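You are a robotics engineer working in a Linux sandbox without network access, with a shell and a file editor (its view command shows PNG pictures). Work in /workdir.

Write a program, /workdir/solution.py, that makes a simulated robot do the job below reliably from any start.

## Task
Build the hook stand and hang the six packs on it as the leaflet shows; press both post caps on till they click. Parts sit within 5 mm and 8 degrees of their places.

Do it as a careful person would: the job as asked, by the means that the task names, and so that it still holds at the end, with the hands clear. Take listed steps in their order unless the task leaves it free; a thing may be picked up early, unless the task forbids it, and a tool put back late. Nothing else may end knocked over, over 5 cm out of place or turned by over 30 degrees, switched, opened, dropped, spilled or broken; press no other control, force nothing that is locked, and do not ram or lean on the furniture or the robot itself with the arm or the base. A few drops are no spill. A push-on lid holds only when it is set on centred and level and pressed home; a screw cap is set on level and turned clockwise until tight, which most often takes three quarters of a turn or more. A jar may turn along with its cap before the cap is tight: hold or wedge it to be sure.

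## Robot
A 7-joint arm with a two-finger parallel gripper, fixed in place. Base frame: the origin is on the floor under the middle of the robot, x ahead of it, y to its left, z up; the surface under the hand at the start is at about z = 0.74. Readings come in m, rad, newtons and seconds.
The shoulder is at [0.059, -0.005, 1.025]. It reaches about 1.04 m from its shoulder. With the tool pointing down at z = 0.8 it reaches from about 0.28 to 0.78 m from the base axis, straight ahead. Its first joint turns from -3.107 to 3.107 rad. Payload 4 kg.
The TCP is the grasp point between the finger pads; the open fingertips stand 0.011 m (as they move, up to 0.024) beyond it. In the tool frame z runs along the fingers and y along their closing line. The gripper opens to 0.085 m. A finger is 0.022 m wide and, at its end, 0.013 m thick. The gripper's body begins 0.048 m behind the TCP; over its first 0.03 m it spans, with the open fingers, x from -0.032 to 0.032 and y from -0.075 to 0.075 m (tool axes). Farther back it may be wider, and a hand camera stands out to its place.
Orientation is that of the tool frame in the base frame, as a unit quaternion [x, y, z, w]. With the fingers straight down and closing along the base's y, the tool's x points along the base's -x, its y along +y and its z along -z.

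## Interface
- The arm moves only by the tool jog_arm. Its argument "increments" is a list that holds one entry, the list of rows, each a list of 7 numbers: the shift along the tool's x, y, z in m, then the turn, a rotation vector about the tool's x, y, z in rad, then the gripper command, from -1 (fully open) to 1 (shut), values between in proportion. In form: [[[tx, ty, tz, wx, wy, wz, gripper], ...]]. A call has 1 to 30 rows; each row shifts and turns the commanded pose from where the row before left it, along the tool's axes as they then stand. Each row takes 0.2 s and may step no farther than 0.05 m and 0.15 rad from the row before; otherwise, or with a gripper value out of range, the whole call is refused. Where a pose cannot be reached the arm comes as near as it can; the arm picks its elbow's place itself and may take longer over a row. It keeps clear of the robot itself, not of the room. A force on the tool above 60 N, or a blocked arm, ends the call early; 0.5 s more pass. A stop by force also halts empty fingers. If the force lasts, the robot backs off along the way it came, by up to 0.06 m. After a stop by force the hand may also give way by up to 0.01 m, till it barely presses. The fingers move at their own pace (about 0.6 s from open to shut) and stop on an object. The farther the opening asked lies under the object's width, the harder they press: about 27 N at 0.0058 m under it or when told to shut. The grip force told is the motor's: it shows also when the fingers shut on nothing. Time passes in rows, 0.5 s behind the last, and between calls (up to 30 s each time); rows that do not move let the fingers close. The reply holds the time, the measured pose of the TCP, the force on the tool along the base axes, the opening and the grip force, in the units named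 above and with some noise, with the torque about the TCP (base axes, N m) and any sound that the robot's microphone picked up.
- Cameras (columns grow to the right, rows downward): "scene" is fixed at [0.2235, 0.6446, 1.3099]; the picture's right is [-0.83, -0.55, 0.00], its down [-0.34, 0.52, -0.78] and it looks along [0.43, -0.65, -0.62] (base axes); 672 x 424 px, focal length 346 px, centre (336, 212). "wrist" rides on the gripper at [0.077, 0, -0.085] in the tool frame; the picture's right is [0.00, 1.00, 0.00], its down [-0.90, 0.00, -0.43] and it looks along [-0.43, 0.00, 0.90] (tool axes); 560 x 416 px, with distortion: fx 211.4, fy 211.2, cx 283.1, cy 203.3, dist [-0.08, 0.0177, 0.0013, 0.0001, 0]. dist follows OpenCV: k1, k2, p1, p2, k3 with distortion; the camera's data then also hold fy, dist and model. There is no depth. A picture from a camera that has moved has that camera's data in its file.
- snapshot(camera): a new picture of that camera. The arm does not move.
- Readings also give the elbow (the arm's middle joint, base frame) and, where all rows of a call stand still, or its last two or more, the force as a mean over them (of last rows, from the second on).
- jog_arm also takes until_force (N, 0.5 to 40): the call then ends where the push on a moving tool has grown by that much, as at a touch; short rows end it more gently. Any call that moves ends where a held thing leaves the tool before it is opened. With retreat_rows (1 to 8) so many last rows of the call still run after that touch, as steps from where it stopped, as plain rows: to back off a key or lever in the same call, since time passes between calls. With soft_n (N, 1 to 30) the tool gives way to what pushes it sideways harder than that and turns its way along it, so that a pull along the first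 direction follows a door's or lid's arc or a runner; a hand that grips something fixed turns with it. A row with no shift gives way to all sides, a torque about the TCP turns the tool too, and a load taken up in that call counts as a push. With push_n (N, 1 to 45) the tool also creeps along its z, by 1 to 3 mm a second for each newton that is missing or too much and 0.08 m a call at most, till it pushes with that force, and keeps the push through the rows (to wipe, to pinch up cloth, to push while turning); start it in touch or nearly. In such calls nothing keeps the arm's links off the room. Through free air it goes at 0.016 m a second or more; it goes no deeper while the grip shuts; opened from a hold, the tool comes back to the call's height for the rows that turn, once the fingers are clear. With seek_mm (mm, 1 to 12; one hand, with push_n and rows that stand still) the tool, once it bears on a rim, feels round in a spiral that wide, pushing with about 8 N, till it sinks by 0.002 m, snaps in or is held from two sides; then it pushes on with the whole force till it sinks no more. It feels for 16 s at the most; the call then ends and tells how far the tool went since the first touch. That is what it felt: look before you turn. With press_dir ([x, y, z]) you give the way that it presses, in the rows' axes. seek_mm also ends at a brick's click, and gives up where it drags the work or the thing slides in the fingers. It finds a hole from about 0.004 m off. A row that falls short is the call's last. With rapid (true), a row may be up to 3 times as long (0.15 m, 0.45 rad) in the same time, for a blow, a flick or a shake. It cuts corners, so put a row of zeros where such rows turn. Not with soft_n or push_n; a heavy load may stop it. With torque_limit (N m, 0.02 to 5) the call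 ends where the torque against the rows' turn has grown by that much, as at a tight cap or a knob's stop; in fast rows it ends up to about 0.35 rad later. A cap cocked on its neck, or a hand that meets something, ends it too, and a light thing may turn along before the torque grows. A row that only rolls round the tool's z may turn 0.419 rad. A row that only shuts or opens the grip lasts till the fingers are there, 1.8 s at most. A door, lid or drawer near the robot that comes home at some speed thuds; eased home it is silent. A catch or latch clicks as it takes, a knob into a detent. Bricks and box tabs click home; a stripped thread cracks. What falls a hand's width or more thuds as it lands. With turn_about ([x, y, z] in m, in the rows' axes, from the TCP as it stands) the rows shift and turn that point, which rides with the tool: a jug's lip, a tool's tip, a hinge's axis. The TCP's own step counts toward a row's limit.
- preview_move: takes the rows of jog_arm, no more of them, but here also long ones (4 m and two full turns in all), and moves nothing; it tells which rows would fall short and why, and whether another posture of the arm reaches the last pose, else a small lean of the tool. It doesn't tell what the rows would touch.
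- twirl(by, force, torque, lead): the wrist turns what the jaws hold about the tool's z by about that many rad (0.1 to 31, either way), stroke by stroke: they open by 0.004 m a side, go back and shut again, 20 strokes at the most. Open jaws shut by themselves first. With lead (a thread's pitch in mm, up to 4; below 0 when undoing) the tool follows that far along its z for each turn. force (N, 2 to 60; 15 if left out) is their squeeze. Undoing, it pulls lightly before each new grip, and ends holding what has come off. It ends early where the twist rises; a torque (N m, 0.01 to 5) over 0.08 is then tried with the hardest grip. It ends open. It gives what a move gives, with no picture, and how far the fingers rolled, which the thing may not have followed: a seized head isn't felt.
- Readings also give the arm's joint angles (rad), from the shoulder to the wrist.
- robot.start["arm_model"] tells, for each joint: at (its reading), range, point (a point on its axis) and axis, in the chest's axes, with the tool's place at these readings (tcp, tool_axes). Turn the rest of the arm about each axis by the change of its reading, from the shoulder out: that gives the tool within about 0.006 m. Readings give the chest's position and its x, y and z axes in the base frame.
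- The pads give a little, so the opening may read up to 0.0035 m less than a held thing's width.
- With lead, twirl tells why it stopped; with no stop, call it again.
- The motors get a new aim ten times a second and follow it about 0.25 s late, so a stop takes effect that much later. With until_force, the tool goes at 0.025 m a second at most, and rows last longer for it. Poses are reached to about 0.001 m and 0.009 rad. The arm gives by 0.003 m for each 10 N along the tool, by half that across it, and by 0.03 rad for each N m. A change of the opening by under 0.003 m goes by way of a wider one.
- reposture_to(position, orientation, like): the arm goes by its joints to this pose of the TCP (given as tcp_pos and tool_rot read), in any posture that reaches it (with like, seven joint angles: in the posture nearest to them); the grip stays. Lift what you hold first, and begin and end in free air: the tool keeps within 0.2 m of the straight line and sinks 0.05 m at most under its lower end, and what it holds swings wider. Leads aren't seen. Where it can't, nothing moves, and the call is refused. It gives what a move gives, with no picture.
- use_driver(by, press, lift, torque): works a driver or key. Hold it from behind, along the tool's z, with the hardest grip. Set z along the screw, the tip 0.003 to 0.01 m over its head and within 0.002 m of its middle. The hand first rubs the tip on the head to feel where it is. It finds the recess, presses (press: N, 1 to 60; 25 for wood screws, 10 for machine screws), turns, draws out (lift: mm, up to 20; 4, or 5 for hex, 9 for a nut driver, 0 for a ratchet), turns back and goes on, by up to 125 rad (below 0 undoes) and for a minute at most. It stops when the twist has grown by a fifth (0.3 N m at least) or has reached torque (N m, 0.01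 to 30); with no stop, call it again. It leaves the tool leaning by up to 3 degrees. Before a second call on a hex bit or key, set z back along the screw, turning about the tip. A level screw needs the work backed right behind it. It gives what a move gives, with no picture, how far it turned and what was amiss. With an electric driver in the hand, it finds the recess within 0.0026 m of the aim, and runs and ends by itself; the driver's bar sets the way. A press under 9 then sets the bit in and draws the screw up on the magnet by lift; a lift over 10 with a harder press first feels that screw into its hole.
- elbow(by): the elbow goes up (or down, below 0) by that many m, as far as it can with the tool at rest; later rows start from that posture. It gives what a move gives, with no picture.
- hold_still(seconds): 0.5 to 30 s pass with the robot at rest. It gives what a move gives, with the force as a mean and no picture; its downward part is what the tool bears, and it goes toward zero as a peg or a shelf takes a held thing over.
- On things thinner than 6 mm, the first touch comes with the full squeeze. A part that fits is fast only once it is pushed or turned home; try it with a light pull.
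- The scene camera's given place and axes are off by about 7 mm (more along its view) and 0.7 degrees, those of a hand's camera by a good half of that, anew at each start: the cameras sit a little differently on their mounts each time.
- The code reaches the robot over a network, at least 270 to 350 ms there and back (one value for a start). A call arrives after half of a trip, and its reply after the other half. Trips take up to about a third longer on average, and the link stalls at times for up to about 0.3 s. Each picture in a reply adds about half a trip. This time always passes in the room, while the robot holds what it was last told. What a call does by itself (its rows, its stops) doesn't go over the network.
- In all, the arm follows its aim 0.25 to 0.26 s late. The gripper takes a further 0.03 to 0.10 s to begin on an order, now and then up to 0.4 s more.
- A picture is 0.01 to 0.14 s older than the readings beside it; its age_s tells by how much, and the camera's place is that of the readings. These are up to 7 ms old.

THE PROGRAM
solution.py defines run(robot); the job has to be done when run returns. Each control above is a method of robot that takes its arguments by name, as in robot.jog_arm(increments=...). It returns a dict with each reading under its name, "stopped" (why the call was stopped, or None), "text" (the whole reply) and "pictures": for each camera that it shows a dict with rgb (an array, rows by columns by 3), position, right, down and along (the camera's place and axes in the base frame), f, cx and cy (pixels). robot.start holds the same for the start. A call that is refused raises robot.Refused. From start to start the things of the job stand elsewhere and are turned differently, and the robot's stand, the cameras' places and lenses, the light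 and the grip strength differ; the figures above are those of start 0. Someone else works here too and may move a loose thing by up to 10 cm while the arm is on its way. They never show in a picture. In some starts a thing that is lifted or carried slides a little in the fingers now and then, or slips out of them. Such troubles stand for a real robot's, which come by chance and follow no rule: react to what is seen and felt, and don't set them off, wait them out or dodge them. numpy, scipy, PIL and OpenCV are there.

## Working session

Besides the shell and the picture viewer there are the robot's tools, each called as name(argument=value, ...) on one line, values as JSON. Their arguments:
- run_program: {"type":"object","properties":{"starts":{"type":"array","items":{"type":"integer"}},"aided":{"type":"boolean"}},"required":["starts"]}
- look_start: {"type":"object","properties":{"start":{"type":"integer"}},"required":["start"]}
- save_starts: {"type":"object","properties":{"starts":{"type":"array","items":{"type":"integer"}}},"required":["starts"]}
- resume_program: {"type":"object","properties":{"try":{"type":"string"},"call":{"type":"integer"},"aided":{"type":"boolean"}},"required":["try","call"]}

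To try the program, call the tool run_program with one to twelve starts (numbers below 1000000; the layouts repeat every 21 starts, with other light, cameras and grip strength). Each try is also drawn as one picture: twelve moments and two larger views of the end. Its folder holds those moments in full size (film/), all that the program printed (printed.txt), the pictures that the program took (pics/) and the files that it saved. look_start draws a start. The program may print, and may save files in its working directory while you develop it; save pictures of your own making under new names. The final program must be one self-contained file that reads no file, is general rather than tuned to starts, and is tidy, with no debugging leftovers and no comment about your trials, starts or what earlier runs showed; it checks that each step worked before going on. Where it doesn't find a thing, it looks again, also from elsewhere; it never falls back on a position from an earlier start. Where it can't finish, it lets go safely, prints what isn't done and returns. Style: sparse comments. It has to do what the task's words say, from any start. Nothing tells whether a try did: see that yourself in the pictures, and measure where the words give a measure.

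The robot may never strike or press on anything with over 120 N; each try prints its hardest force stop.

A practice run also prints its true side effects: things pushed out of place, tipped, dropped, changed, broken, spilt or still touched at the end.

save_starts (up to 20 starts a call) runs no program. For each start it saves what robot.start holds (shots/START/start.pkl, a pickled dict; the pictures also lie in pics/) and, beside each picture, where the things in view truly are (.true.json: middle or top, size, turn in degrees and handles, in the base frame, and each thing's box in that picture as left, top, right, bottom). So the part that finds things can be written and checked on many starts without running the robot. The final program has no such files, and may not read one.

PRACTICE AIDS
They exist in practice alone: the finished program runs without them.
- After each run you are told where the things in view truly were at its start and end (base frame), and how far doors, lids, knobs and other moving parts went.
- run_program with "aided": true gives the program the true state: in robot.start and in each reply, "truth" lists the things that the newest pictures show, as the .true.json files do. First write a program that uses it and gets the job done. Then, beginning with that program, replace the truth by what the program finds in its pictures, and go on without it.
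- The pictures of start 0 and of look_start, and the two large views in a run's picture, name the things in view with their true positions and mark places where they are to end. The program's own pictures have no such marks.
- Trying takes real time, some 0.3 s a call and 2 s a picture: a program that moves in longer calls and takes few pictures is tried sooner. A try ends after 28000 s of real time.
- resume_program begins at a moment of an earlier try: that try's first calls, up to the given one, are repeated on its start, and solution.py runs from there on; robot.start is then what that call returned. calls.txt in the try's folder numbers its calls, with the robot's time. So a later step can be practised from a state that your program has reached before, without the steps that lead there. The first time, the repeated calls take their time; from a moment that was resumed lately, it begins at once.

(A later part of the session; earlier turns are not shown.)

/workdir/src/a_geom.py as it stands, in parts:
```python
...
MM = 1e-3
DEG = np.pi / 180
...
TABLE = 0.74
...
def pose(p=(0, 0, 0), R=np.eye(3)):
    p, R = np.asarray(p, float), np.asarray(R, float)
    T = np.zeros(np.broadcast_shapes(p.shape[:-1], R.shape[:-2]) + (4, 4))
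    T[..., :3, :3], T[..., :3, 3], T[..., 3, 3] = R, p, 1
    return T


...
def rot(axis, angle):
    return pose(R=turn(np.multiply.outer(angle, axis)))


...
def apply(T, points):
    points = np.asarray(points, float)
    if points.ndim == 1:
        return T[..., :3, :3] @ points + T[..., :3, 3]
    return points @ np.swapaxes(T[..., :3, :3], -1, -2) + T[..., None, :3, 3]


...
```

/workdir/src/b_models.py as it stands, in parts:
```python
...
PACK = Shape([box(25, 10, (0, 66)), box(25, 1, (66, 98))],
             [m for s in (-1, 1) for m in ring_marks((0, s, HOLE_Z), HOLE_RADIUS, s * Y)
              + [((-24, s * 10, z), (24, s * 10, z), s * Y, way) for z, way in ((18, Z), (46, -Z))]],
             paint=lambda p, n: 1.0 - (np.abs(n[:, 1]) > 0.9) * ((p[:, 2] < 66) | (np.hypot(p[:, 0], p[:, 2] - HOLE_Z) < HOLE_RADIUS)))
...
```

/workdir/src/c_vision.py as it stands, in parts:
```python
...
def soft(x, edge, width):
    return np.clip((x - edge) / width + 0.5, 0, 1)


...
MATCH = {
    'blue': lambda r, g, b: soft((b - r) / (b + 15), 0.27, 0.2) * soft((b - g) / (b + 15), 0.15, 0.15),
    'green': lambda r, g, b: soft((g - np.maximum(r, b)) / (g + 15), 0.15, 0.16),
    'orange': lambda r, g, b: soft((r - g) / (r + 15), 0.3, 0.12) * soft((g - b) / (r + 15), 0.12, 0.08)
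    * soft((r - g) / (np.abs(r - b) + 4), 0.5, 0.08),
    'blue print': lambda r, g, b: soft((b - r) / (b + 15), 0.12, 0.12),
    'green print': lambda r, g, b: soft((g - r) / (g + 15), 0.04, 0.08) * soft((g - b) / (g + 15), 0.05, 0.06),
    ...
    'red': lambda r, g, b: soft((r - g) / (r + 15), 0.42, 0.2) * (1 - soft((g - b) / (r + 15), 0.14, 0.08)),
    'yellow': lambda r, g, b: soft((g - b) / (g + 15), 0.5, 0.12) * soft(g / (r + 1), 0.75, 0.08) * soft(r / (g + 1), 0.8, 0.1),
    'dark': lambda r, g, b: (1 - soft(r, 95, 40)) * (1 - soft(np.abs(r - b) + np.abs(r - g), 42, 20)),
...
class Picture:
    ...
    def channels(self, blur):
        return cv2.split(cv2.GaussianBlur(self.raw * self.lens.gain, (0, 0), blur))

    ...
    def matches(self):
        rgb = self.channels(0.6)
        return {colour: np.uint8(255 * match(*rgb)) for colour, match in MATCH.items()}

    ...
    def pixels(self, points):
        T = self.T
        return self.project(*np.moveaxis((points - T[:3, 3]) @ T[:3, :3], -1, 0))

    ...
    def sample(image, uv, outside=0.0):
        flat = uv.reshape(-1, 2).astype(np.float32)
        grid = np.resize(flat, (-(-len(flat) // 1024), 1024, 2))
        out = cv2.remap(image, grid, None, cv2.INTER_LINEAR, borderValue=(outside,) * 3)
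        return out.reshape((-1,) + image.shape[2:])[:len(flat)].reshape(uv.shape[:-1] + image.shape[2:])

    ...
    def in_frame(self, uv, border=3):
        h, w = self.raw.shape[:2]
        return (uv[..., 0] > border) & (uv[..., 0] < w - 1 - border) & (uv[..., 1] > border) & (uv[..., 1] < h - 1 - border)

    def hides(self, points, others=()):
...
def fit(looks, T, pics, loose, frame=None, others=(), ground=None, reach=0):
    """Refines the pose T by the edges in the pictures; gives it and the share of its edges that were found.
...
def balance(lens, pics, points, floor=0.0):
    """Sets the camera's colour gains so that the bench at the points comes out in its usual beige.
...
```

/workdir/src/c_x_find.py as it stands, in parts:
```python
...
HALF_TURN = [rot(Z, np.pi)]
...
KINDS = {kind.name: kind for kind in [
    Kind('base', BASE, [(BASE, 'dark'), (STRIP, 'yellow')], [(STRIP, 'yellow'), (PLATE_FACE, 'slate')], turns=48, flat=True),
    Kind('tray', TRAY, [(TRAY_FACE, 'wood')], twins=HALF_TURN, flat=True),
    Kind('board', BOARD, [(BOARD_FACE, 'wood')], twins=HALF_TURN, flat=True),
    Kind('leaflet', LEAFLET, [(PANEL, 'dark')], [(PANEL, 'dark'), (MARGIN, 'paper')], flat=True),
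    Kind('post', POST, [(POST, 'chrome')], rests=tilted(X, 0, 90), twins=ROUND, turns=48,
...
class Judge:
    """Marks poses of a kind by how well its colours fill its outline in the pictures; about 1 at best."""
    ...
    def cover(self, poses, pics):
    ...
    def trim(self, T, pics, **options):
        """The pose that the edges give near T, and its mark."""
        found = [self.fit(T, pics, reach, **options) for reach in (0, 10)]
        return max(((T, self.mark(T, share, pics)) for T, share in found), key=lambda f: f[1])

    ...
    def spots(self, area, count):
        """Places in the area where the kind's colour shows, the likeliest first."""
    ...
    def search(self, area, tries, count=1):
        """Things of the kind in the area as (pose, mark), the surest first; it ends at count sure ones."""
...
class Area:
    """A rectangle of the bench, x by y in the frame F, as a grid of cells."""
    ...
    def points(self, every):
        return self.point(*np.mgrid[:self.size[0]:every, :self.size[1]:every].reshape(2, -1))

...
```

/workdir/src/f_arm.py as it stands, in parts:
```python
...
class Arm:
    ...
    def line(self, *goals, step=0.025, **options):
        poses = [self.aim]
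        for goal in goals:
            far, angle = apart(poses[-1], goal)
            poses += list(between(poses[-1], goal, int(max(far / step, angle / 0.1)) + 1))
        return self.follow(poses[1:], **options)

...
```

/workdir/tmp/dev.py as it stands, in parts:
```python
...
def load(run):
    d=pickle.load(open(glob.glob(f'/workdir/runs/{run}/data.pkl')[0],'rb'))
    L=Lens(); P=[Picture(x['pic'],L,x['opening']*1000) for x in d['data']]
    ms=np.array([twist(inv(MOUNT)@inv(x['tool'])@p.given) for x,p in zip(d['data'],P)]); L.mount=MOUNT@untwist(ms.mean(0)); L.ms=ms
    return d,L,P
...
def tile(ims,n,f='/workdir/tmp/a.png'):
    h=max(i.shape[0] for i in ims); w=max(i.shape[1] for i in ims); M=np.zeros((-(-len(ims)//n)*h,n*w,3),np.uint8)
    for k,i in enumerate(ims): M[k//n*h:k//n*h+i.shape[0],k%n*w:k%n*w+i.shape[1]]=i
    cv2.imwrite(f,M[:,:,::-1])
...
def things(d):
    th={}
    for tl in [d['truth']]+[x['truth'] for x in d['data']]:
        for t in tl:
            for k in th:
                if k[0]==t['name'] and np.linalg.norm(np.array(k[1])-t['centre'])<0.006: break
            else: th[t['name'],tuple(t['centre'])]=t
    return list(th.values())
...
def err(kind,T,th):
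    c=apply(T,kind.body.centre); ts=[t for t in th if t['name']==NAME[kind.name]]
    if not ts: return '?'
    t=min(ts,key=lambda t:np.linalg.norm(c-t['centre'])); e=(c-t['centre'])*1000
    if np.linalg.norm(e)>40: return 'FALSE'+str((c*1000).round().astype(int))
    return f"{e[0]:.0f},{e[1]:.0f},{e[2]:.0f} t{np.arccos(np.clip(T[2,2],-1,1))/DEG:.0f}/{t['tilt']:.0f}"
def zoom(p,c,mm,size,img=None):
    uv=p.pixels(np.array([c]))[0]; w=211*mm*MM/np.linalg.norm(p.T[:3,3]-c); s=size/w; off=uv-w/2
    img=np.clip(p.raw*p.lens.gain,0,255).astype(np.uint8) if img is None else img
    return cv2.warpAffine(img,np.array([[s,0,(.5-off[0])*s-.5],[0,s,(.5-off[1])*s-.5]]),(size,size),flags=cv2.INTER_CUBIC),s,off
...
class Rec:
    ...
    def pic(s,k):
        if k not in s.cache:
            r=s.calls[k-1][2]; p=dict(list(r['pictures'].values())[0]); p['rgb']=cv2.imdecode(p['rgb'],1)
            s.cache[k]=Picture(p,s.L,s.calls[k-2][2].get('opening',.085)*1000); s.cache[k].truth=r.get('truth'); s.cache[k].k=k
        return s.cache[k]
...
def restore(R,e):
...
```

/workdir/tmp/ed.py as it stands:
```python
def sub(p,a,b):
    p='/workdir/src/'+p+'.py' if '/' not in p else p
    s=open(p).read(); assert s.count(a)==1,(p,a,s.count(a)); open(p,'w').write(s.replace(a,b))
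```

```bash
cd /workdir; cat tmp/dev.py; cat tmp/ed.py tmp/lr.sh tmp/lg.sh; cat tmp/t39.py; ls runs
```

```text
import sys,glob,pickle,json,time,os
import numpy as np,cv2
for f in sorted(glob.glob('/workdir/src/*.py')): exec(compile(open(f).read(),f,'exec'))
BASE_LOOKS=[(BASE,'dark'),(STRIP,'yellow')]
def tpose(t,shape):
    R=rot(Z,t['yaw']*DEG); return pose(t['centre'])@R@pose(-shape.centre)
def load(run):
    d=pickle.load(open(glob.glob(f'/workdir/runs/{run}/data.pkl')[0],'rb'))
    L=Lens(); P=[Picture(x['pic'],L,x['opening']*1000) for x in d['data']]
    ms=np.array([twist(inv(MOUNT)@inv(x['tool'])@p.given) for x,p in zip(d['data'],P)]); L.mount=MOUNT@untwist(ms.mean(0)); L.ms=ms
    return d,L,P
def draw(im,pic,shape,T,s=1,col=(255,0,255),colour=None,off=(0,0)):
    pts,sl,o,st=edge_matches(shape,colour,T,pic,2)
    for (u,v),q in zip((pic.pixels(pts)+.5-off)*s-.5,st): cv2.circle(im,(int(u*16),int(v*16)),12,col if q>.1 else (0,255,255),-1,16,4)
def wire(im,pic,solids,T,s=1,col=(255,0,255),off=(0,0)):
    for so in solids:
        for a,b,n,m in so.edges:
            if n@m>0.9: continue
            uv=(pic.pixels(apply(T,np.linspace(a,b,8)))+.5-off)*s-.5; uv=uv[(np.abs(uv)<4000).all(1)]
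            if len(uv)>1: cv2.polylines(im,[(uv*16).astype(np.int32)],False,col,1,16,4)
def big(pic,s): return cv2.resize(pic.raw,None,fx=s,fy=s,interpolation=cv2.INTER_CUBIC)
def crop(pic,items,size=400,pad=1.3,wires=False,gamma=1):
    sh,T=items[0][:2]; uv=pic.pixels(apply(T,sh.corners)); uv=uv[(np.abs(uv)<2000).all(1)]
    if not len(uv): return np.zeros((size,size,3),np.uint8)
    c=(uv.min(0)+uv.max(0))/2; w=min(max(np.ptp(uv,axis=0).max()*pad,30),560); s=size/w; off=c-w/2
    im=cv2.warpAffine(pic.raw,np.array([[s,0,(.5-off[0])*s-.5],[0,s,(.5-off[1])*s-.5]]),(size,size),flags=cv2.INTER_CUBIC)
    if gamma!=1: im=(255*(im/255.)**gamma).astype(np.uint8)
    for it in items:
        if wires or not hasattr(it[0],'edge'): wire(im,pic,it[0].solids,it[1],s,off=off)
        else: draw(im,pic,it[0],it[1],s,colour=it[2] if len(it)>2 else None,off=off)
    return im
def tile(ims,n,f='/workdir/tmp/a.png'):
    h=max(i.shape[0] for i in ims); w=max(i.shape[1] for i in ims); M=np.zeros((-(-len(ims)//n)*h,n*w,3),np.uint8)
    for k,i in enumerate(ims): M[k//n*h:k//n*h+i.shape[0],k%n*w:k%n*w+i.shape[1]]=i
    cv2.imwrite(f,M[:,:,::-1])
def fpic(f,L=None,op=85):
    j=json.load(open(f.replace('.png','.json'))); j['rgb']=cv2.imread(f)[:,:,::-1]; return Picture(j,L or Lens(),op)
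np.set_printoptions(suppress=True,precision=3,linewidth=170)
RUNS=(0,1,2,3,5,7,10,14,15,17,18,20)
def things(d):
    th={}
    for tl in [d['truth']]+[x['truth'] for x in d['data']]:
        for t in tl:
            for k in th:
                if k[0]==t['name'] and np.linalg.norm(np.array(k[1])-t['centre'])<0.006: break
            else: th[t['name'],tuple(t['centre'])]=t
    return list(th.values())
COL={'rim block pack':'blue','drain powder pack':'orange','camphor tablet pack':'green'}
def prep(n,cal=True):
    d,L,P=load(f'007_start{n}'); th=things(d)
    B=[tpose(t,BASE) for t in th if 'base' in t['name']][0]
    balance(L,P,Area(dict(pickle.load(open(f'/workdir/tmp/found{n}.pkl','rb')))['tray'],(-0.2, 0.18), (-0.76, -0.12)).points(3))
    f=f'/workdir/tmp/fix{n}.pkl'
    if cal:
        if not os.path.exists(f):
            B,=calibrate(L,[(BASE_LOOKS,B)],[p for p in P if np.linalg.norm(p.T[:3,3]-B[:3,3])<.56]); pickle.dump((L.fix,B),open(f,'wb'))
        L.fix,B=pickle.load(open(f,'rb'))
    return d,L,P,th,B
NAME={'base':'hook stand base','post':'stand post','bar':'notched bar','cap':'post cap','hook':'display hook','sign':'header sign',**{v:k for k,v in COL.items()}}
def err(kind,T,th):
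    c=apply(T,kind.body.centre); ts=[t for t in th if t['name']==NAME[kind.name]]
    if not ts: return '?'
    t=min(ts,key=lambda t:np.linalg.norm(c-t['centre'])); e=(c-t['centre'])*1000
    if np.linalg.norm(e)>40: return 'FALSE'+str((c*1000).round().astype(int))
    return f"{e[0]:.0f},{e[1]:.0f},{e[2]:.0f} t{np.arccos(np.clip(T[2,2],-1,1))/DEG:.0f}/{t['tilt']:.0f}"
def zoom(p,c,mm,size,img=None):
    uv=p.pixels(np.array([c]))[0]; w=211*mm*MM/np.linalg.norm(p.T[:3,3]-c); s=size/w; off=uv-w/2
    img=np.clip(p.raw*p.lens.gain,0,255).astype(np.uint8) if img is None else img
    return cv2.warpAffine(img,np.array([[s,0,(.5-off[0])*s-.5],[0,s,(.5-off[1])*s-.5]]),(size,size),flags=cv2.INTER_CUBIC),s,off
note=lambda *a,**k:None
class Rec:
    def __init__(s,run):
        s.d=pickle.load(open(glob.glob(f'/workdir/runs/{run}/rec.pkl')[-1],'rb')); s.calls,s.events=s.d['calls'],s.d['events']
        s.snaps=[k+1 for k,c in enumerate(s.calls) if c[0]=='snapshot']; s.L=Lens(); s.cache={}
        e=s.events[-1]; s.L.fix,s.L.gain=e['fix'],e['gain']
    def pic(s,k):
        if k not in s.cache:
            r=s.calls[k-1][2]; p=dict(list(r['pictures'].values())[0]); p['rgb']=cv2.imdecode(p['rgb'],1)
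            s.cache[k]=Picture(p,s.L,s.calls[k-2][2].get('opening',.085)*1000); s.cache[k].truth=r.get('truth'); s.cache[k].k=k
        return s.cache[k]
    def before(s,call,n): return [s.pic(k) for k in s.snaps if k<=call][-n:]
    def ev(s,what,name=None): return [e for e in s.events if e['what']==what and (name is None or e['part'] and e['part'][0]==name)]
    def th(s,pics=None): return things(dict(truth=[],data=[dict(truth=p.truth or []) for p in pics or [s.pic(k) for k in s.snaps[:16]]]))
def col(p): return np.clip(p.raw*p.lens.gain,0,255).astype(np.uint8)
def restore(R,e):
    class F: start=R.d['start']; Refused=RuntimeError
    j=Job(F); j.arm.lens=R.L; R.L.fix,R.L.gain=e['fix'],e['gain']
    j.stand,j.tray,j.board,j.leaflet=e['stand'],e['tray'],e['board'],e['leaflet']; j.set_fixtures()
    for name,T,s,h,*l in e['parts']:
        p=Part(KINDS[name],T,last=l[0] if l else None); j.parts.append(p)
        if s is not None: p.slot=j.slots[s]; p.slot.part=p
        if h: j.held=p; j.arm.load=e['load'] if e['load'] is None else (p.kind.body,e['load'])
    j.arm.T,j.arm.q=e['T'],np.array(e['q']); j.arm.opening=[c[2]['opening'] for c in R.calls[:e['call']] if 'opening' in c[2]][-1]*1000
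    return j
def calls(R,a,b,F=np.eye(4)):
    for k in range(a,b+1):
        n,kw,r=R.calls[k-1]
        if 'tcp_pos' not in r: print(k,n,r.get('refused','')); continue
        T=inv(F)@pose(r['tcp_pos'],Rotation.from_quat(r['tool_rot']).as_matrix())
        print(k,n[:6],len(kw['increments'][0]) if 'increments' in kw else '',{a:b for a,b in kw.items() if a not in('increments','position','orientation','like','press_dir','seconds')} or '',f"{r['time_s']:.0f}s",(T[:3,3]*1000).round(1),'z',T[:3,2].round(2),'x',T[:3,0].round(2),'F',r['contact_force'],'op',round(r['opening']*1000,1),(r['stopped'] or '')[:40],r.get('heard') or '')
def tr(R,k,name):
    return [(np.round(np.array(t['centre'])*1000).tolist(),t['tilt'],t['yaw']) for t in R.calls[k-1][2].get('truth') or [] if t['name']==NAME[name]]
def sub(p,a,b):
    p='/workdir/src/'+p+'.py' if '/' not in p else p
    s=open(p).read(); assert s.count(a)==1,(p,a,s.count(a)); open(p,'w').write(s.replace(a,b))
#!/bin/bash
# lr.sh run a b [width]
awk -v a=$2 -v b=$3 '($1+0>=a && $1+0<=b) || ($1+0==0 && p) {print; p=1; next} {p=0}' /workdir/runs/$1/log.txt | sed 's/stopped in row \([0-9]*\): the force on the tool changed[^[]*/STOP\1 /; s/ c[0-9]* w[0-9]*//; s/\(\.[0-9]\)[0-9][0-9]\([] ]\)/\1\2/g' | cut -c1-${4:-150}
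#!/bin/bash
# lg.sh run from-pattern n
sed -n "/$2/,\$p" /workdir/runs/$1/log.txt | head -${3:-40} | sed 's/stopped in row \([0-9]*\): the force on the tool changed[^[]*/STOP\1 /; s/ c[0-9]* w[0-9]*//; s/\(\.[0-9]\)[0-9][0-9] /\1 /g' | cut -c1-${4:-150}
exec(open('tmp/dev.py').read())
R=Rec('012_start107'); P=[R.pic(k) for k in R.snaps]; print(R.L.gain)
area=Area(np.eye(4),(-0.1,0.85),(-0.75,0.8),5*MM)
ims=[]
for p in P[:2]+P[3:4]:
    ev=lambda c:np.dstack([np.uint8(np.clip(p.evidence(x)*127+128,0,255)) for x in c])
    ims+=[col(p),ev(('yellow','slate','wood')),ev(('orange','green','blue'))]
tile(ims,3)
003_start0
004_start21
005_start14
006_start15
006_start3
006_start7
007_start0
007_start1
007_start10
007_start14
007_start15
007_start17
007_start18
007_start2
007_start20
007_start3
007_start5
007_start7
008_start0
009_start1
009_start10
009_start15
009_start21
010_start1
010_start10
010_start15
010_start21
011_start105
011_start106
011_start109
011_start111
011_start112
011_start120
012_start105
012_start106
012_start107
012_start108
012_start109
012_start110
012_start111
012_start112
012_start115
012_start119
012_start122
012_start123
```

View /workdir/start0/pics/000_scene.png

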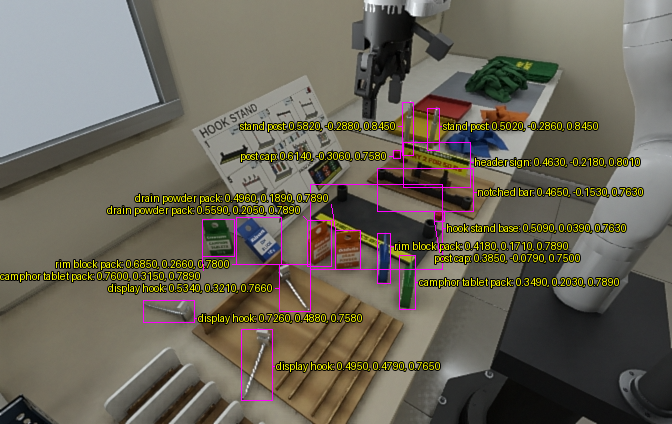

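```bash
cd /workdir; export OMP_NUM_THREADS=1 OPENBLAS_NUM_THREADS=1; cat runs/012_start107/log.txt | cut -c1-150; cat > tmp/t40.py <<'E'
exec(open('tmp/dev.py').read())
R=Rec('012_start107'); P=[R.pic(k) for k in R.snaps]; print(R.L.gain)
th=R.th(P); t=[t for t in th if 'base' in t['name']][0]; print(t)
B=pose([*t['centre'][:2],TABLE])@rot(Z,t['yaw']*DEG)
J=Judge(KINDS['base'],P[:2],[])
for flip in (0,1):
    T=B@rot(Z,np.pi*flip)
    print(flip,J.cover(T[None],P[:2]),[ (J.fit(T,P[:2],r)[1]) for r in (0,10)], J.trim(T,P[:2])[1])
area=Area(np.eye(4),(-0.1,0.85),(-0.75,0.8),5*MM)
print(np.array(J.spots(area,7)))
for p in P:
    for T in (B,B@HALF_TURN[0]):
        pts=apply(T,np.array([(x,-66,6) for x in range(-130,131,26)])*MM); uv=p.pixels(pts); ok=p.in_frame(uv)
        c=p.sample(p.raw*p.lens.gain,uv)[ok]
        if len(c) and c[:,0].mean()>c[:,2].mean()+30: print(c.round().astype(int).tolist())
tile([zoom(p,B[:3,3],420,420)[0] for p in P],3)
E
python tmp/t40.py
```

```text
4 8s c3 w0 base 0.00 
7 14s c4 w0 base 0.00 
10 20s c4 w0 base 0.10 
13 25s c5 w1 base 0.07 
16 30s c6 w1 base 0.07 
19 39s c8 w1 base 0.06 
20 42s c8 w1 end 
[0.875 0.917 0.944]
{'name': 'hook stand base', 'centre': [0.55, 0.07, 0.763], 'size': [0.3, 0.15, 0.046], 'yaw': -95.0, 'tilt': 0, 'foot_top_z': [0.74, 0.786]}
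0 [0.701] [0.48146792184074605, 0.46881548373611576] 0.4654228011463575
1 [0.387] [0.30553319794413936, 0.2670779520251347] 0.20254319755181138
[[ 0.485 -0.575  0.74 ]
 [ 0.52  -0.21   0.74 ]
 [ 0.465 -0.205  0.74 ]
 [ 0.48  -0.32   0.74 ]
 [ 0.615 -0.445  0.74 ]
 [ 0.605 -0.54   0.74 ]
 [ 0.595 -0.595  0.74 ]]
[[153, 153, 102], [166, 167, 112], [179, 180, 113], [184, 186, 120], [188, 192, 121], [196, 199, 120], [197, 201, 118], [195, 200, 113], [209, 212, 112], [211, 214, 104], [194, 197, 108]]
[[223, 233, 145], [223, 232, 140], [189, 196, 77], [157, 167, 50], [140, 152, 40], [189, 198, 72], [139, 151, 38], [155, 168, 49], [212, 220, 83], [223, 230, 87], [188, 191, 87]]
[[88, 84, 56], [99, 94, 63], [106, 102, 69], [110, 107, 72], [116, 113, 76], [119, 117, 76], [119, 119, 74], [130, 130, 81], [141, 140, 81], [153, 153, 89], [117, 116, 80]]
[[223, 234, 153], [223, 234, 148], [183, 192, 63], [167, 177, 52], [135, 145, 39], [213, 222, 86], [209, 216, 215], [223, 234, 241], [155, 155, 152], [107, 102, 89], [150, 152, 90]]
[[178, 179, 122], [204, 207, 136], [199, 202, 118], [205, 209, 116], [191, 197, 113], [210, 215, 117], [207, 213, 115], [188, 197, 112], [215, 219, 116], [218, 221, 109], [115, 116, 63]]
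[[26, 23, 19], [215, 224, 152], [223, 234, 141], [157, 170, 56], [153, 164, 43], [162, 172, 42], [178, 188, 47], [53, 53, 6], [20, 18, 15], [19, 18, 16], [19, 18, 16]]
```

```bash
cd /workdir; export OMP_NUM_THREADS=1 OPENBLAS_NUM_THREADS=1; cat > tmp/t41.py <<'E'
exec(open('tmp/dev.py').read())
out={}
for d in sorted(glob.glob('runs/01[012]_start*'))+sorted(glob.glob('runs/009_start*')):
    if not os.path.exists(d+'/rec.pkl'): continue
    run=d.split('/')[1]; R=Rec(run); P=[R.pic(k) for k in R.snaps[:16]]
    S={}
    def add(name,pts,nrm,others=()):
        for p in P:
            uv=p.pixels(pts); ok=p.in_frame(uv)&(p.sample(p.clear,uv)>.99)&(((p.T[:3,3]-pts)*nrm).sum(-1)>0.3*np.linalg.norm(p.T[:3,3]-pts,axis=1))
            if ok.any(): ok[ok]&=~p.hides(pts[ok],others)
            if ok.any(): S.setdefault(name,[]).append(p.sample(np.dstack(p.channels(.6)),uv[ok]))
    ev=R.ev('survey')
    if ev:
        j=restore(R,ev[0]); B=j.stand; oth=j.things()
        add('tray',apply(j.tray,np.array([(x,y,8) for x in range(-30,120,15) for y in range(-100,101,15)])*MM),Z,oth)
        add('board',apply(j.board,np.array([(x,y,8) for x in range(-150,151,15) for y in range(-90,91,15)])*MM),Z,oth)
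        for part in j.parts:
            if part.T is None: continue
            o=j.things(part); n=part.kind.name
            if n in('orange','blue','green'):
                for s in(-1,1):
                    add(n,apply(part.T,np.array([(x,10*s,z) for x in range(-18,19,6) for z in (8,52,58)])*MM),s*part.T[:3,1],o)
                    add(n,apply(part.T,np.array([(25*s,y,z) for y in (-4,0,4) for z in range(10,60,8)])*MM),s*part.T[:3,0],o)
                add(n,apply(part.T,np.array([(x,y,66) for x in range(-18,19,6) for y in (-6,6)])*MM),part.T[:3,2],o+[(PACK,part.T)])
            if n=='cap': add(n,apply(part.T,np.array([(x,y,20) for x in (-3,3) for y in (-3,3)])*MM),part.T[:3,2],o)
            if n=='sign':
                for s in(-1,1): add(n,apply(part.T,np.array([(x,2*s,z) for x in range(-88,89,8) for z in (52,58,66,74)])*MM),s*part.T[:3,1],o)
    else:
        ts=[t for t in R.th(P) if 'base' in t['name']]
        if not ts: continue
        t=ts[0]; B=pose([*t['centre'][:2],TABLE])@rot(Z,t['yaw']*DEG); oth=[]
    add('strip',apply(B,np.array([(x,y,6) for x in range(-130,131,5) for y in (-64,-58,-52)])*MM),Z,oth)
    add('plate',apply(B,np.array([(x,y,6) for x in range(-100,101,20) for y in (-30,0,30,60)])*MM),Z,oth)
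    add('bench',apply(B,np.array([(x,y,0) for x in range(-170,171,20) for y in (-95,95)])*MM),Z,oth)
    out[run]={k:np.concatenate(v) for k,v in S.items()}
    Picture.matches.cache_clear()
pickle.dump(out,open('tmp/colours.pkl','wb'))
for run,S in out.items():
    print(run,' '.join(f"{k}:{MATCH[c](*S[k].T).mean():.2f}" for k,c in (('strip','yellow'),('sign','yellow'),('plate','slate'),('tray','wood'),('board','wood'),('tray','yellow'),('tray','orange'),('orange','orange'),('orange','red'),('blue','blue'),('green','green'),('cap','red'),('cap','orange')) if k in S))
E
python tmp/t41.py
```

```text
010_start1 strip:0.70 sign:0.71 plate:0.80 tray:0.92 board:0.89 tray:0.00 tray:0.00 orange:0.81 orange:0.00 blue:0.74 green:0.98 cap:0.99 cap:0.00
010_start10 strip:1.00 sign:0.68 plate:1.00 tray:0.98 board:1.00 tray:0.00 tray:0.00 orange:0.84 orange:0.00 blue:0.78 green:0.96 cap:0.89 cap:0.03
010_start15 strip:0.99 sign:0.68 plate:1.00 tray:0.97 board:1.00 tray:0.00 tray:0.00 orange:0.71 orange:0.00 blue:0.81 green:0.98 cap:0.91 cap:0.09
010_start21 strip:0.97 sign:0.50 plate:0.98 tray:0.97 board:0.98 tray:0.00 tray:0.00 orange:0.90 orange:0.01 blue:0.90 green:0.80 cap:0.98 cap:0.00
011_start105 strip:1.00 plate:1.00
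011_start106 strip:0.98 plate:1.00
011_start109 strip:1.00 plate:1.00
011_start111 strip:0.95 plate:1.00
011_start112 strip:1.00 sign:0.69 plate:1.00 tray:0.99 board:0.99 tray:0.00 tray:0.00 orange:0.73 orange:0.00 blue:0.81 green:0.92 cap:0.83 cap:0.00
011_start120 strip:0.99 sign:0.65 plate:0.99 tray:0.98 board:1.00 tray:0.00 tray:0.00 orange:0.68 orange:0.00 blue:0.84 green:0.99 cap:0.84 cap:0.00
012_start105 strip:1.00 sign:0.70 plate:1.00 tray:0.99 board:1.00 tray:0.00 tray:0.00 orange:0.92 orange:0.00 blue:0.89 green:0.89 cap:0.97 cap:0.01
012_start106 strip:0.98 sign:0.66 plate:0.99 tray:1.00 board:1.00 tray:0.00 tray:0.00 orange:0.84 orange:0.00 blue:0.85 green:0.99 cap:0.98 cap:0.00
012_start107 strip:0.47 plate:0.97
012_start108 strip:0.99 sign:0.79 plate:0.95 tray:0.98 board:1.00 tray:0.00 tray:0.00 orange:0.85 orange:0.00 blue:0.83 green:0.96 cap:1.00 cap:0.00
012_start109 strip:0.99 sign:0.71 plate:0.99 tray:0.93 board:1.00 tray:0.00 tray:0.00 orange:0.75 orange:0.00 blue:0.65 green:0.90 cap:0.97 cap:0.00
012_start110 strip:1.00 sign:0.69 plate:1.00 tray:0.99 board:1.00 tray:0.00 tray:0.00 orange:0.75 orange:0.00 blue:0.79 green:0.94 cap:0.99 cap:0.02
012_start112 strip:1.00 sign:0.68 plate:1.00 tray:0.99 board:0.99 tray:0.00 tray:0.00 orange:0.72 orange:0.00 blue:0.82 green:0.93 cap:0.84 cap:0.00
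012_start115 strip:1.00 sign:0.67 plate:1.00 tray:0.98 board:1.00 tray:0.00 tray:0.00 orange:0.84 orange:0.00 blue:0.80 green:0.96 cap:0.98 cap:0.00
012_start119 strip:1.00 sign:0.71 plate:1.00 tray:0.99 board:1.00 tray:0.00 tray:0.00 orange:0.74 orange:0.00 blue:0.83 green:0.87 cap:0.97 cap:0.05
012_start122 strip:1.00 sign:0.68 plate:1.00 tray:0.98 board:1.00 tray:0.00 tray:0.01 orange:0.81 orange:0.00 blue:0.85 green:0.93 cap:0.97 cap:0.00
012_start123 strip:0.99 sign:0.67 plate:1.00 tray:1.00 board:0.98 tray:0.00 tray:0.00 orange:0.69 orange:0.00 blue:0.81 green:0.97 cap:0.94 cap:0.01
009_start1 strip:0.70 sign:0.72 plate:0.81 tray:0.90 board:0.99 tray:0.00 tray:0.00 orange:0.81 orange:0.00 blue:0.75 green:0.97 cap:0.95 cap:0.00
009_start10 strip:1.00 sign:0.69 plate:1.00 tray:0.97 board:1.00 tray:0.00 tray:0.00 orange:0.87 orange:0.00 blue:0.81 green:0.94 cap:0.90 cap:0.03
009_start15 strip:0.96 plate:0.91
009_start21 strip:0.98 sign:0.52 plate:1.00 tray:0.97 board:0.99 tray:0.00 tray:0.00 orange:0.90 orange:0.01 blue:0.89 green:0.88 cap:0.98 cap:0.00
```

```bash
cd /workdir; cat > tmp/t42.py <<'E'
import pickle,numpy as np,cv2
out=pickle.load(open('tmp/colours.pkl','rb'))
cols={'strip':(255,255,0),'sign':(200,200,120),'tray':(160,90,30),'board':(160,90,30),'bench':(255,255,255),'orange':(255,60,0),'green':(0,255,0),'cap':(255,0,160),'blue':(60,120,255)}
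im=np.zeros((700,1400,3),np.uint8)
rng=np.random.default_rng(0)
for run,S in out.items():
    for k,c in cols.items():
        if k not in S: continue
        s=S[k][rng.permutation(len(S[k]))[:(600 if '107' in run or run.endswith('t1') else 120)]]
        r,g,b=s.T
        u=(r-g)/(np.maximum(r,g)+15); v=(g-b)/(np.maximum(r,g)+15)
        cc=(0,255,255) if '107' in run and k=='strip' else c
        for x,y in zip(u,v): cv2.circle(im,(int(600+x*1000),int(600-y*700)),1,cc,-1)
for x in np.arange(-.5,.8,.1): cv2.line(im,(int(600+x*1000),0),(int(600+x*1000),700),(70,70,70)); cv2.putText(im,f'{x:.1f}',(int(600+x*1000),690),0,.4,(255,255,255))
for y in np.arange(-.1,.9,.1): cv2.line(im,(0,int(600-y*700)),(1400,int(600-y*700)),(70,70,70)); cv2.putText(im,f'{y:.1f}',(0,int(600-y*700)),0,.4,(255,255,255))
cv2.imwrite('tmp/a.png',im[:,:,::-1])
E
python tmp/t42.py
```

```text
(no output)
```

View /workdir/tmp/a.png

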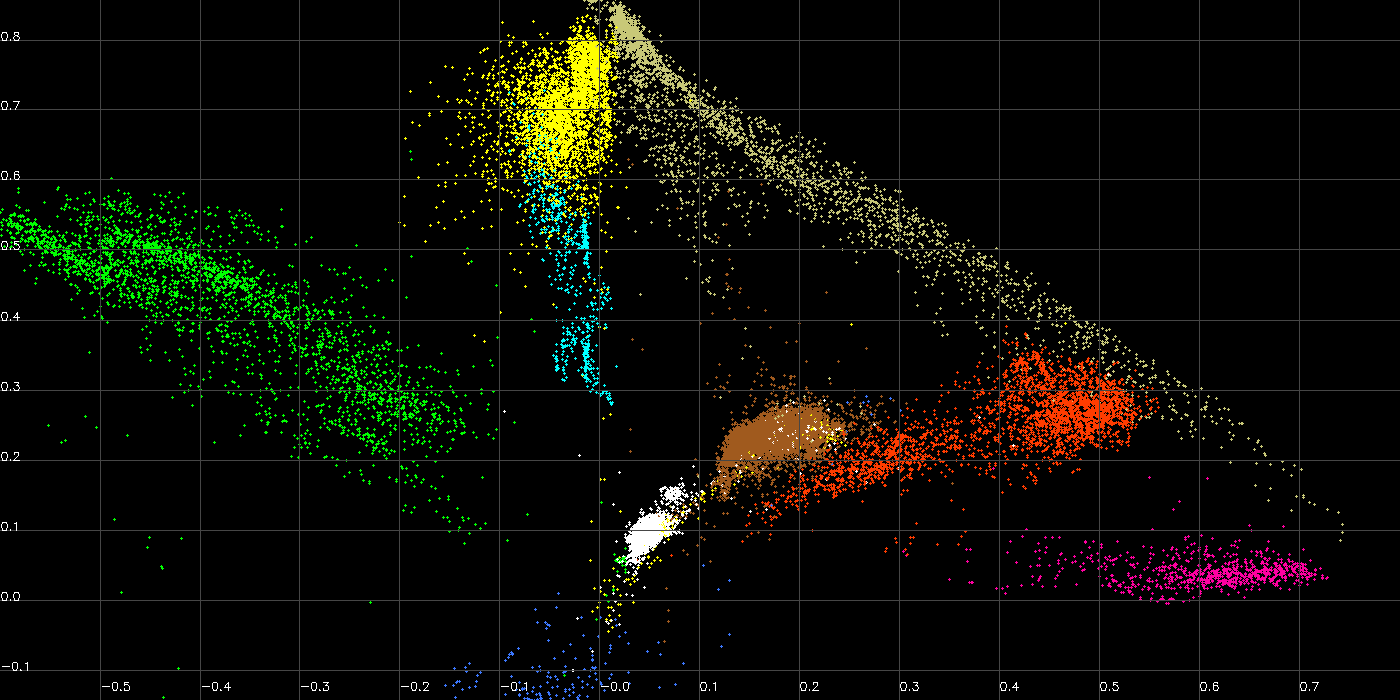

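```bash
cd /workdir; export OMP_NUM_THREADS=1 OPENBLAS_NUM_THREADS=1; python - <<'E'
exec(open('tmp/ed.py').read())
sub('c_vision',"""    'orange': lambda r, g, b: soft((r - g) / (r + 15), 0.3, 0.12) * soft((g - b) / (r + 15), 0.12, 0.08)
    * soft((r - g) / (np.abs(r - b) + 4), 0.5, 0.08),
""","""    'orange': lambda r, g, b: soft((r - g - 0.6 * (g - b)) / (r + 15), 0.135, 0.08) * soft((g - b) / (r + 15), 0.12, 0.08),
""")
sub('c_vision',"""soft((g - b) / (g + 15), 0.5, 0.12) * soft(g / (r + 1), 0.75, 0.08) * soft(r / (g + 1), 0.8, 0.1),""",
"""soft((g - b - 1.5 * np.maximum(r - g, 0)) / (g + 15), 0.27, 0.12)
    * soft((r - g + 0.2 * (g - b)) / (g + 15), -0.05, 0.06),""")
E
cat > tmp/t43.py <<'E'
exec(open('tmp/dev.py').read())
out=pickle.load(open('tmp/colours.pkl','rb'))
for k,c in (('strip','yellow'),('sign','yellow'),('tray','yellow'),('green','yellow'),('bench','yellow'),('plate','yellow'),('tray','orange'),('board','orange'),('orange','orange'),('cap','orange')):
    v=[MATCH[c](*S[k].T).mean() for S in out.values() if k in S]; print(k,c,np.round([min(v),np.mean(v),max(v)],3))
for d in sorted(glob.glob('runs/01[12]_start*')):
    if not os.path.exists(d+'/rec.pkl'): continue
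    R=Rec(d.split('/')[1]); P=[R.pic(k) for k in R.snaps[:2]]; R.L.gain=np.ones(3,np.float32); R.L.fix=np.eye(4)
    area=Area(np.eye(4),(-0.1,0.85),(-0.75,0.8),5*MM); res=[]
    for n in (1,2):
        balance(R.L,P[:n],area.points(2),0.6)
        f=Judge(KINDS['base'],P[:n],[]).search(area,7)[:1]; res+=[(round(m,2),err(KINDS['base'],T,R.th(P))) for T,m in f]
        if f and f[0][1]>.35: break
    print(d[5:],res)
E
python tmp/t43.py
```

```text
strip yellow [0.705 0.971 1.   ]
sign yellow [0.517 0.702 0.827]
tray yellow [0.    0.001 0.007]
green yellow [0.    0.005 0.031]
bench yellow [0.    0.    0.002]
plate yellow [0. 0. 0.]
tray orange [0.    0.001 0.013]
board orange [0.003 0.007 0.015]
orange orange [0.773 0.902 0.989]
cap orange [0.    0.012 0.086]
011_start105 [(np.float64(0.75), '3,3,-0 t0/0')]
011_start106 [(np.float64(0.68), '0,6,0 t0/0')]
011_start109 [(np.float64(0.56), '-1,4,0 t0/0')]
011_start111 [(np.float64(0.74), '0,3,-0 t0/0')]
011_start112 [(np.float64(0.65), '-1,7,-0 t0/0')]
011_start120 [(np.float64(0.7), '12,13,0 t0/0')]
012_start105 [(np.float64(0.75), '3,3,-0 t0/0')]
012_start106 [(np.float64(0.69), '1,6,0 t0/0')]
012_start107 [(np.float64(0.88), '2,4,0 t0/0')]
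012_start108 [(np.float64(0.88), '-0,7,0 t0/0')]
012_start109 [(np.float64(0.55), '-1,4,0 t0/0')]
012_start110 [(np.float64(0.91), '-3,-0,-0 t0/0')]
012_start112 [(np.float64(0.66), '-1,6,-0 t0/0')]
012_start115 [(np.float64(0.86), '1,-7,-0 t0/0')]
012_start119 [(np.float64(0.76), '1,5,0 t0/0')]
012_start122 [(np.float64(0.88), '5,1,-0 t0/0')]
012_start123 [(np.float64(0.88), '7,7,-0 t0/0')]
```

```bash
cd /workdir; cat tmp/t37.py; cat tmp/t38.py; cat tmp/t29.py
```

```text
exec(open('tmp/t28.py').read().replace("__name__=='__main__'","False"))
rows=[]
for run,call,name,p,load,c,tilt in inhand():
    kind=KINDS[name]; T=p.tool@load; tool=p.tool
    fs=[fit(kind.edges,T,[p],(0.7, 0.2, 0.7, 0.3, 1, 0.3),tool)]
    down=unit(-Z+tool[:3,1]*tool[2,1])
    fs+=[fit(kind.edges,shifted(T,down*d*MM),[p],(5, 0.3, 5, 0.5, 8, 0.5),tool,reach=24) for d in (0,)]
    fs+=[max([fit(kind.edges,shifted(T,down*d*MM),[p],(2, 0.3, 2, 0.3, 1.5, 0.3),tool,reach=8) for d in ds],key=lambda f:f[1]) for ds in ((0,),(5,),(10,),(14,))]
    rows.append((run,call,name,[(s,np.linalg.norm(apply(F,kind.body.centre)-c)*1000,abs(np.arccos(min(F[2,2],1))/DEG-tilt),np.linalg.norm(apply(F,kind.body.centre)-apply(T,kind.body.centre))*1000) for F,s in fs]))
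pickle.dump(rows,open('tmp/inhand_rows.pkl','wb'))
import pickle,numpy as np
rows=pickle.load(open('tmp/inhand_rows.pkl','rb'))
grp=lambda n:'pack' if n in('blue','green','orange') else n
for label,bonus,per in (('tight',[9,0,0,0,0,0],0),('old',[.08,0,-9,-9,-9,-9],0),('b.15',[.15,0,-9,-9,-9,-9],0),('all',[.1,0,.04,.04,.02,0],0),('all/mm',[.06,0,.03,.03,.03,.03],.015),('wide/mm',[.06,0,-9,-9,-9,-9],.015),('near',[.06,-.08,.0,0,0,0],.012),('best',None,0)):
    out={}
    for run,call,name,f in rows:
        f=np.array(f); k=(f[:,0]+bonus-per*f[:,3]).argmax() if bonus else (f[:,1]+f[:,2]/2).argmin(); out.setdefault(grp(name),[]).append(f[k,1:3])
    print(label.ljust(8),*[f"{n}:{len(v)} m{np.mean(np.array(v)[:,0]):.1f} >3:{sum(x[0]>3 for x in v)} >5:{sum(x[0]>5 for x in v)} a:{sum(x[1]>4 for x in v)} |" for n,v in out.items()])
exec(open('tmp/dev.py').read())
for run in sorted(glob.glob('runs/012_*/rec.pkl')):
    run=run.split('/')[1]; R=Rec(run)
    L=[l for l in open(f'runs/{run}/log.txt') if 'TROUBLE' in l or 'GIVEN' in l]
    out=[]
    for l in L:
        k=int(l.split()[0]); e=[e for e in R.events if e['call']==k and e['what'].startswith(('TROUBLE','GIVEN'))][0]
        if 'left the' in l:
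            g=[x for x in R.ev('grip') if x['call']<k][-1]; held=[p[0] for p in e['parts'] if p[3]]
            out.append(f"{k}:DROP {held[0] if held else '?'} +{k-g['call']}calls/{R.calls[k-1][2]['time_s']-R.calls[g['call']-1][2]['time_s']:.0f}s {R.calls[k-1][0][:3]} at{(apply(inv(e['stand']),e['T'][:3,3])*1000).round().astype(int).tolist()}")
        else: out.append(f"{k}:"+' '.join(l.split()[5:11]))
    print(run[4:],len(R.ev('grip')),'grips;','; '.join(out))
```

```bash
cd /workdir; export OMP_NUM_THREADS=1; for r in 105 106 108 109 110 112 115 119 122 123; do echo == $r; grep -E 'TROUBLE|GIVEN|end|Error' runs/012_start$r/log.txt | sed 's/ c[0-9]* w[0-9]*//; s/TROUBLE//' | cut -c1-70 | awk '{$2="";printf "%s; ",$0}' ; echo; done
```

```text
== 105
772  the stand is nowhere to be seen None; 811  the stand is nowhere to be seen None; 821  GIVEN UP the front green pack; 850  the stand is nowhere to be seen None; 889  the stand is nowhere to be seen None; 926  the stand is nowhere to be seen None; 963  the stand is nowhere to be seen None; 979  end; 
== 106
912  end; 
== 108
143  the part left the fingers the held thing left the tool; the; 169  the part left the fingers stopped in row 5: the held thing l; 692  no free way for the arm None; 693  in set_aside no free way for the arm; 694  in set_aside no free way for the arm; 695  in set_aside no free way for the arm; IndexError:  index out of range; 695  end; 
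== 109
224  the fingers did not get hold of the part None; 527  no free way for the arm None; 661  the part left the fingers the held thing left the tool; the; 687  no free way for the arm None; 903  end; 
== 110
934  end; 
== 112
399  the part does not go in None; 606  there is no room for the hand None; 615  there is no room for the hand None; 624  there is no room for the hand None; 633  there is no room for the hand None; 634  GIVEN UP the front blue pack; 679  the part left the fingers the held thing left the tool; the; 1044  end; 
== 115
604  the fingers did not get hold of the part None; 766  end; 
== 119
877  the part cannot be put there as it is held None; 896  the hand cannot get to its place None; 905  the hand cannot get to its place None; 906  GIVEN UP the front orange pack; 916  the hand cannot get to its place None; 925  the hand cannot get to its place None; 934  the hand cannot get to its place None; 943  the hand cannot get to its place None; 944  GIVEN UP the front green pack; 951  the hand cannot get to its place None; 959  the hand cannot get to its place None; 967  the hand cannot get to its place None; 975  the hand cannot get to its place None; 980  end; 
== 122
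246  the part left the fingers stopped in row 5: the held thing l; 360  the part left the fingers the held thing left the tool; the; 390  the fingers did not get hold of the part None; 533  the part left the fingers stopped in row 5: the held thing; 846  no free way for the arm None; 889  the part left the fingers the held thing left the tool; the; 1043  the part cannot be put there as it is held None; 1085  the stand is nowhere to be seen None; 1095  GIVEN UP the rear green pack; 1166  the stand is nowhere to be seen None; if  raise RuntimeError('wall clock'); RuntimeError:  clock; 1196  end; 
== 123
393  the part left the fingers the held thing left the tool; the; 960  end; 
```

```bash
cd /workdir; export OMP_NUM_THREADS=1; cat tmp/t31.py; python tmp/t31.py 2>&1 | cut -c1-220 | head -50; grep review runs/012_start1{06,10,15,23}/log.txt | awk '{printf "%s:%s/%s ",$6,$7,$8} /sign/{print ""}'
```

```text
exec(open('tmp/dev.py').read())
nm={id(v):k for k,v in globals().items() if isinstance(v,Shape)}
for run,call in (('012_start109',527),('012_start109',687),('012_start122',846)):
    R=Rec(run); e=[e for e in R.events if e['call']==call][0]; j=restore(R,e); arm=j.arm
    slot=next(s for s in j.slots if not s.part)
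    goals=[]
    arm.travel=lambda g: goals.append(g)
    j.bring(j.way_in(slot),slot.kind.twins)
    g=goals[0]; T,J,_=arm.kin.forward(g[None]); print(run,'stand',j.stand[:3,3],heading(j.stand[:3,0])/DEG,'tool',T[0,:3,3],'z',T[0,:3,2],'x',T[0,:3,0])
    for th in arm.obstacles()+COLUMN:
        r=(arm_gap(J,[th])[0] if th[0] is not COLUMN[1][0] else 1,gap(hand_cloud(arm.opening),T,[th],.04)[0],gap(shape_cloud(arm.load[0]),T@arm.load[1],[th],.04)[0])
        if min(r)<.03: print('   ',nm.get(id(th[0]),'col'),(apply(inv(j.stand),th[1][:3,3])*1000).round(),(np.array(r)*1000).round(1))
012_start109 stand [0.531 0.125 0.741] -89.99945728025327 tool [0.427 0.045 0.898] z [ 0.426 -0.001 -0.905] x [-0.905  0.002 -0.426]
    HOOK [ 80.  40. 158.] [ inf 28.5 24.7]
012_start109 stand [0.531 0.125 0.74 ] -89.93309694515628 tool [0.416 0.204 0.859] z [ 1.     0.007 -0.001] x [0.001 0.    1.   ]
    HOOK [-80.  40. 159.] [ inf 40.  24.7]
    col [ 125. -530. -740.] [ 3.5 40.  40. ]
012_start122 stand [0.287 0.403 0.74 ] -134.32218367918256 tool [0.16  0.418 0.893] z [ 0.355 -0.351 -0.866] x [-0.616  0.609 -0.499]
    HOOK [ 79.  40. 159.] [ inf 29.4 24.6]
    col [ 489.   77. -740.] [-1.7 40.  40. ]
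```

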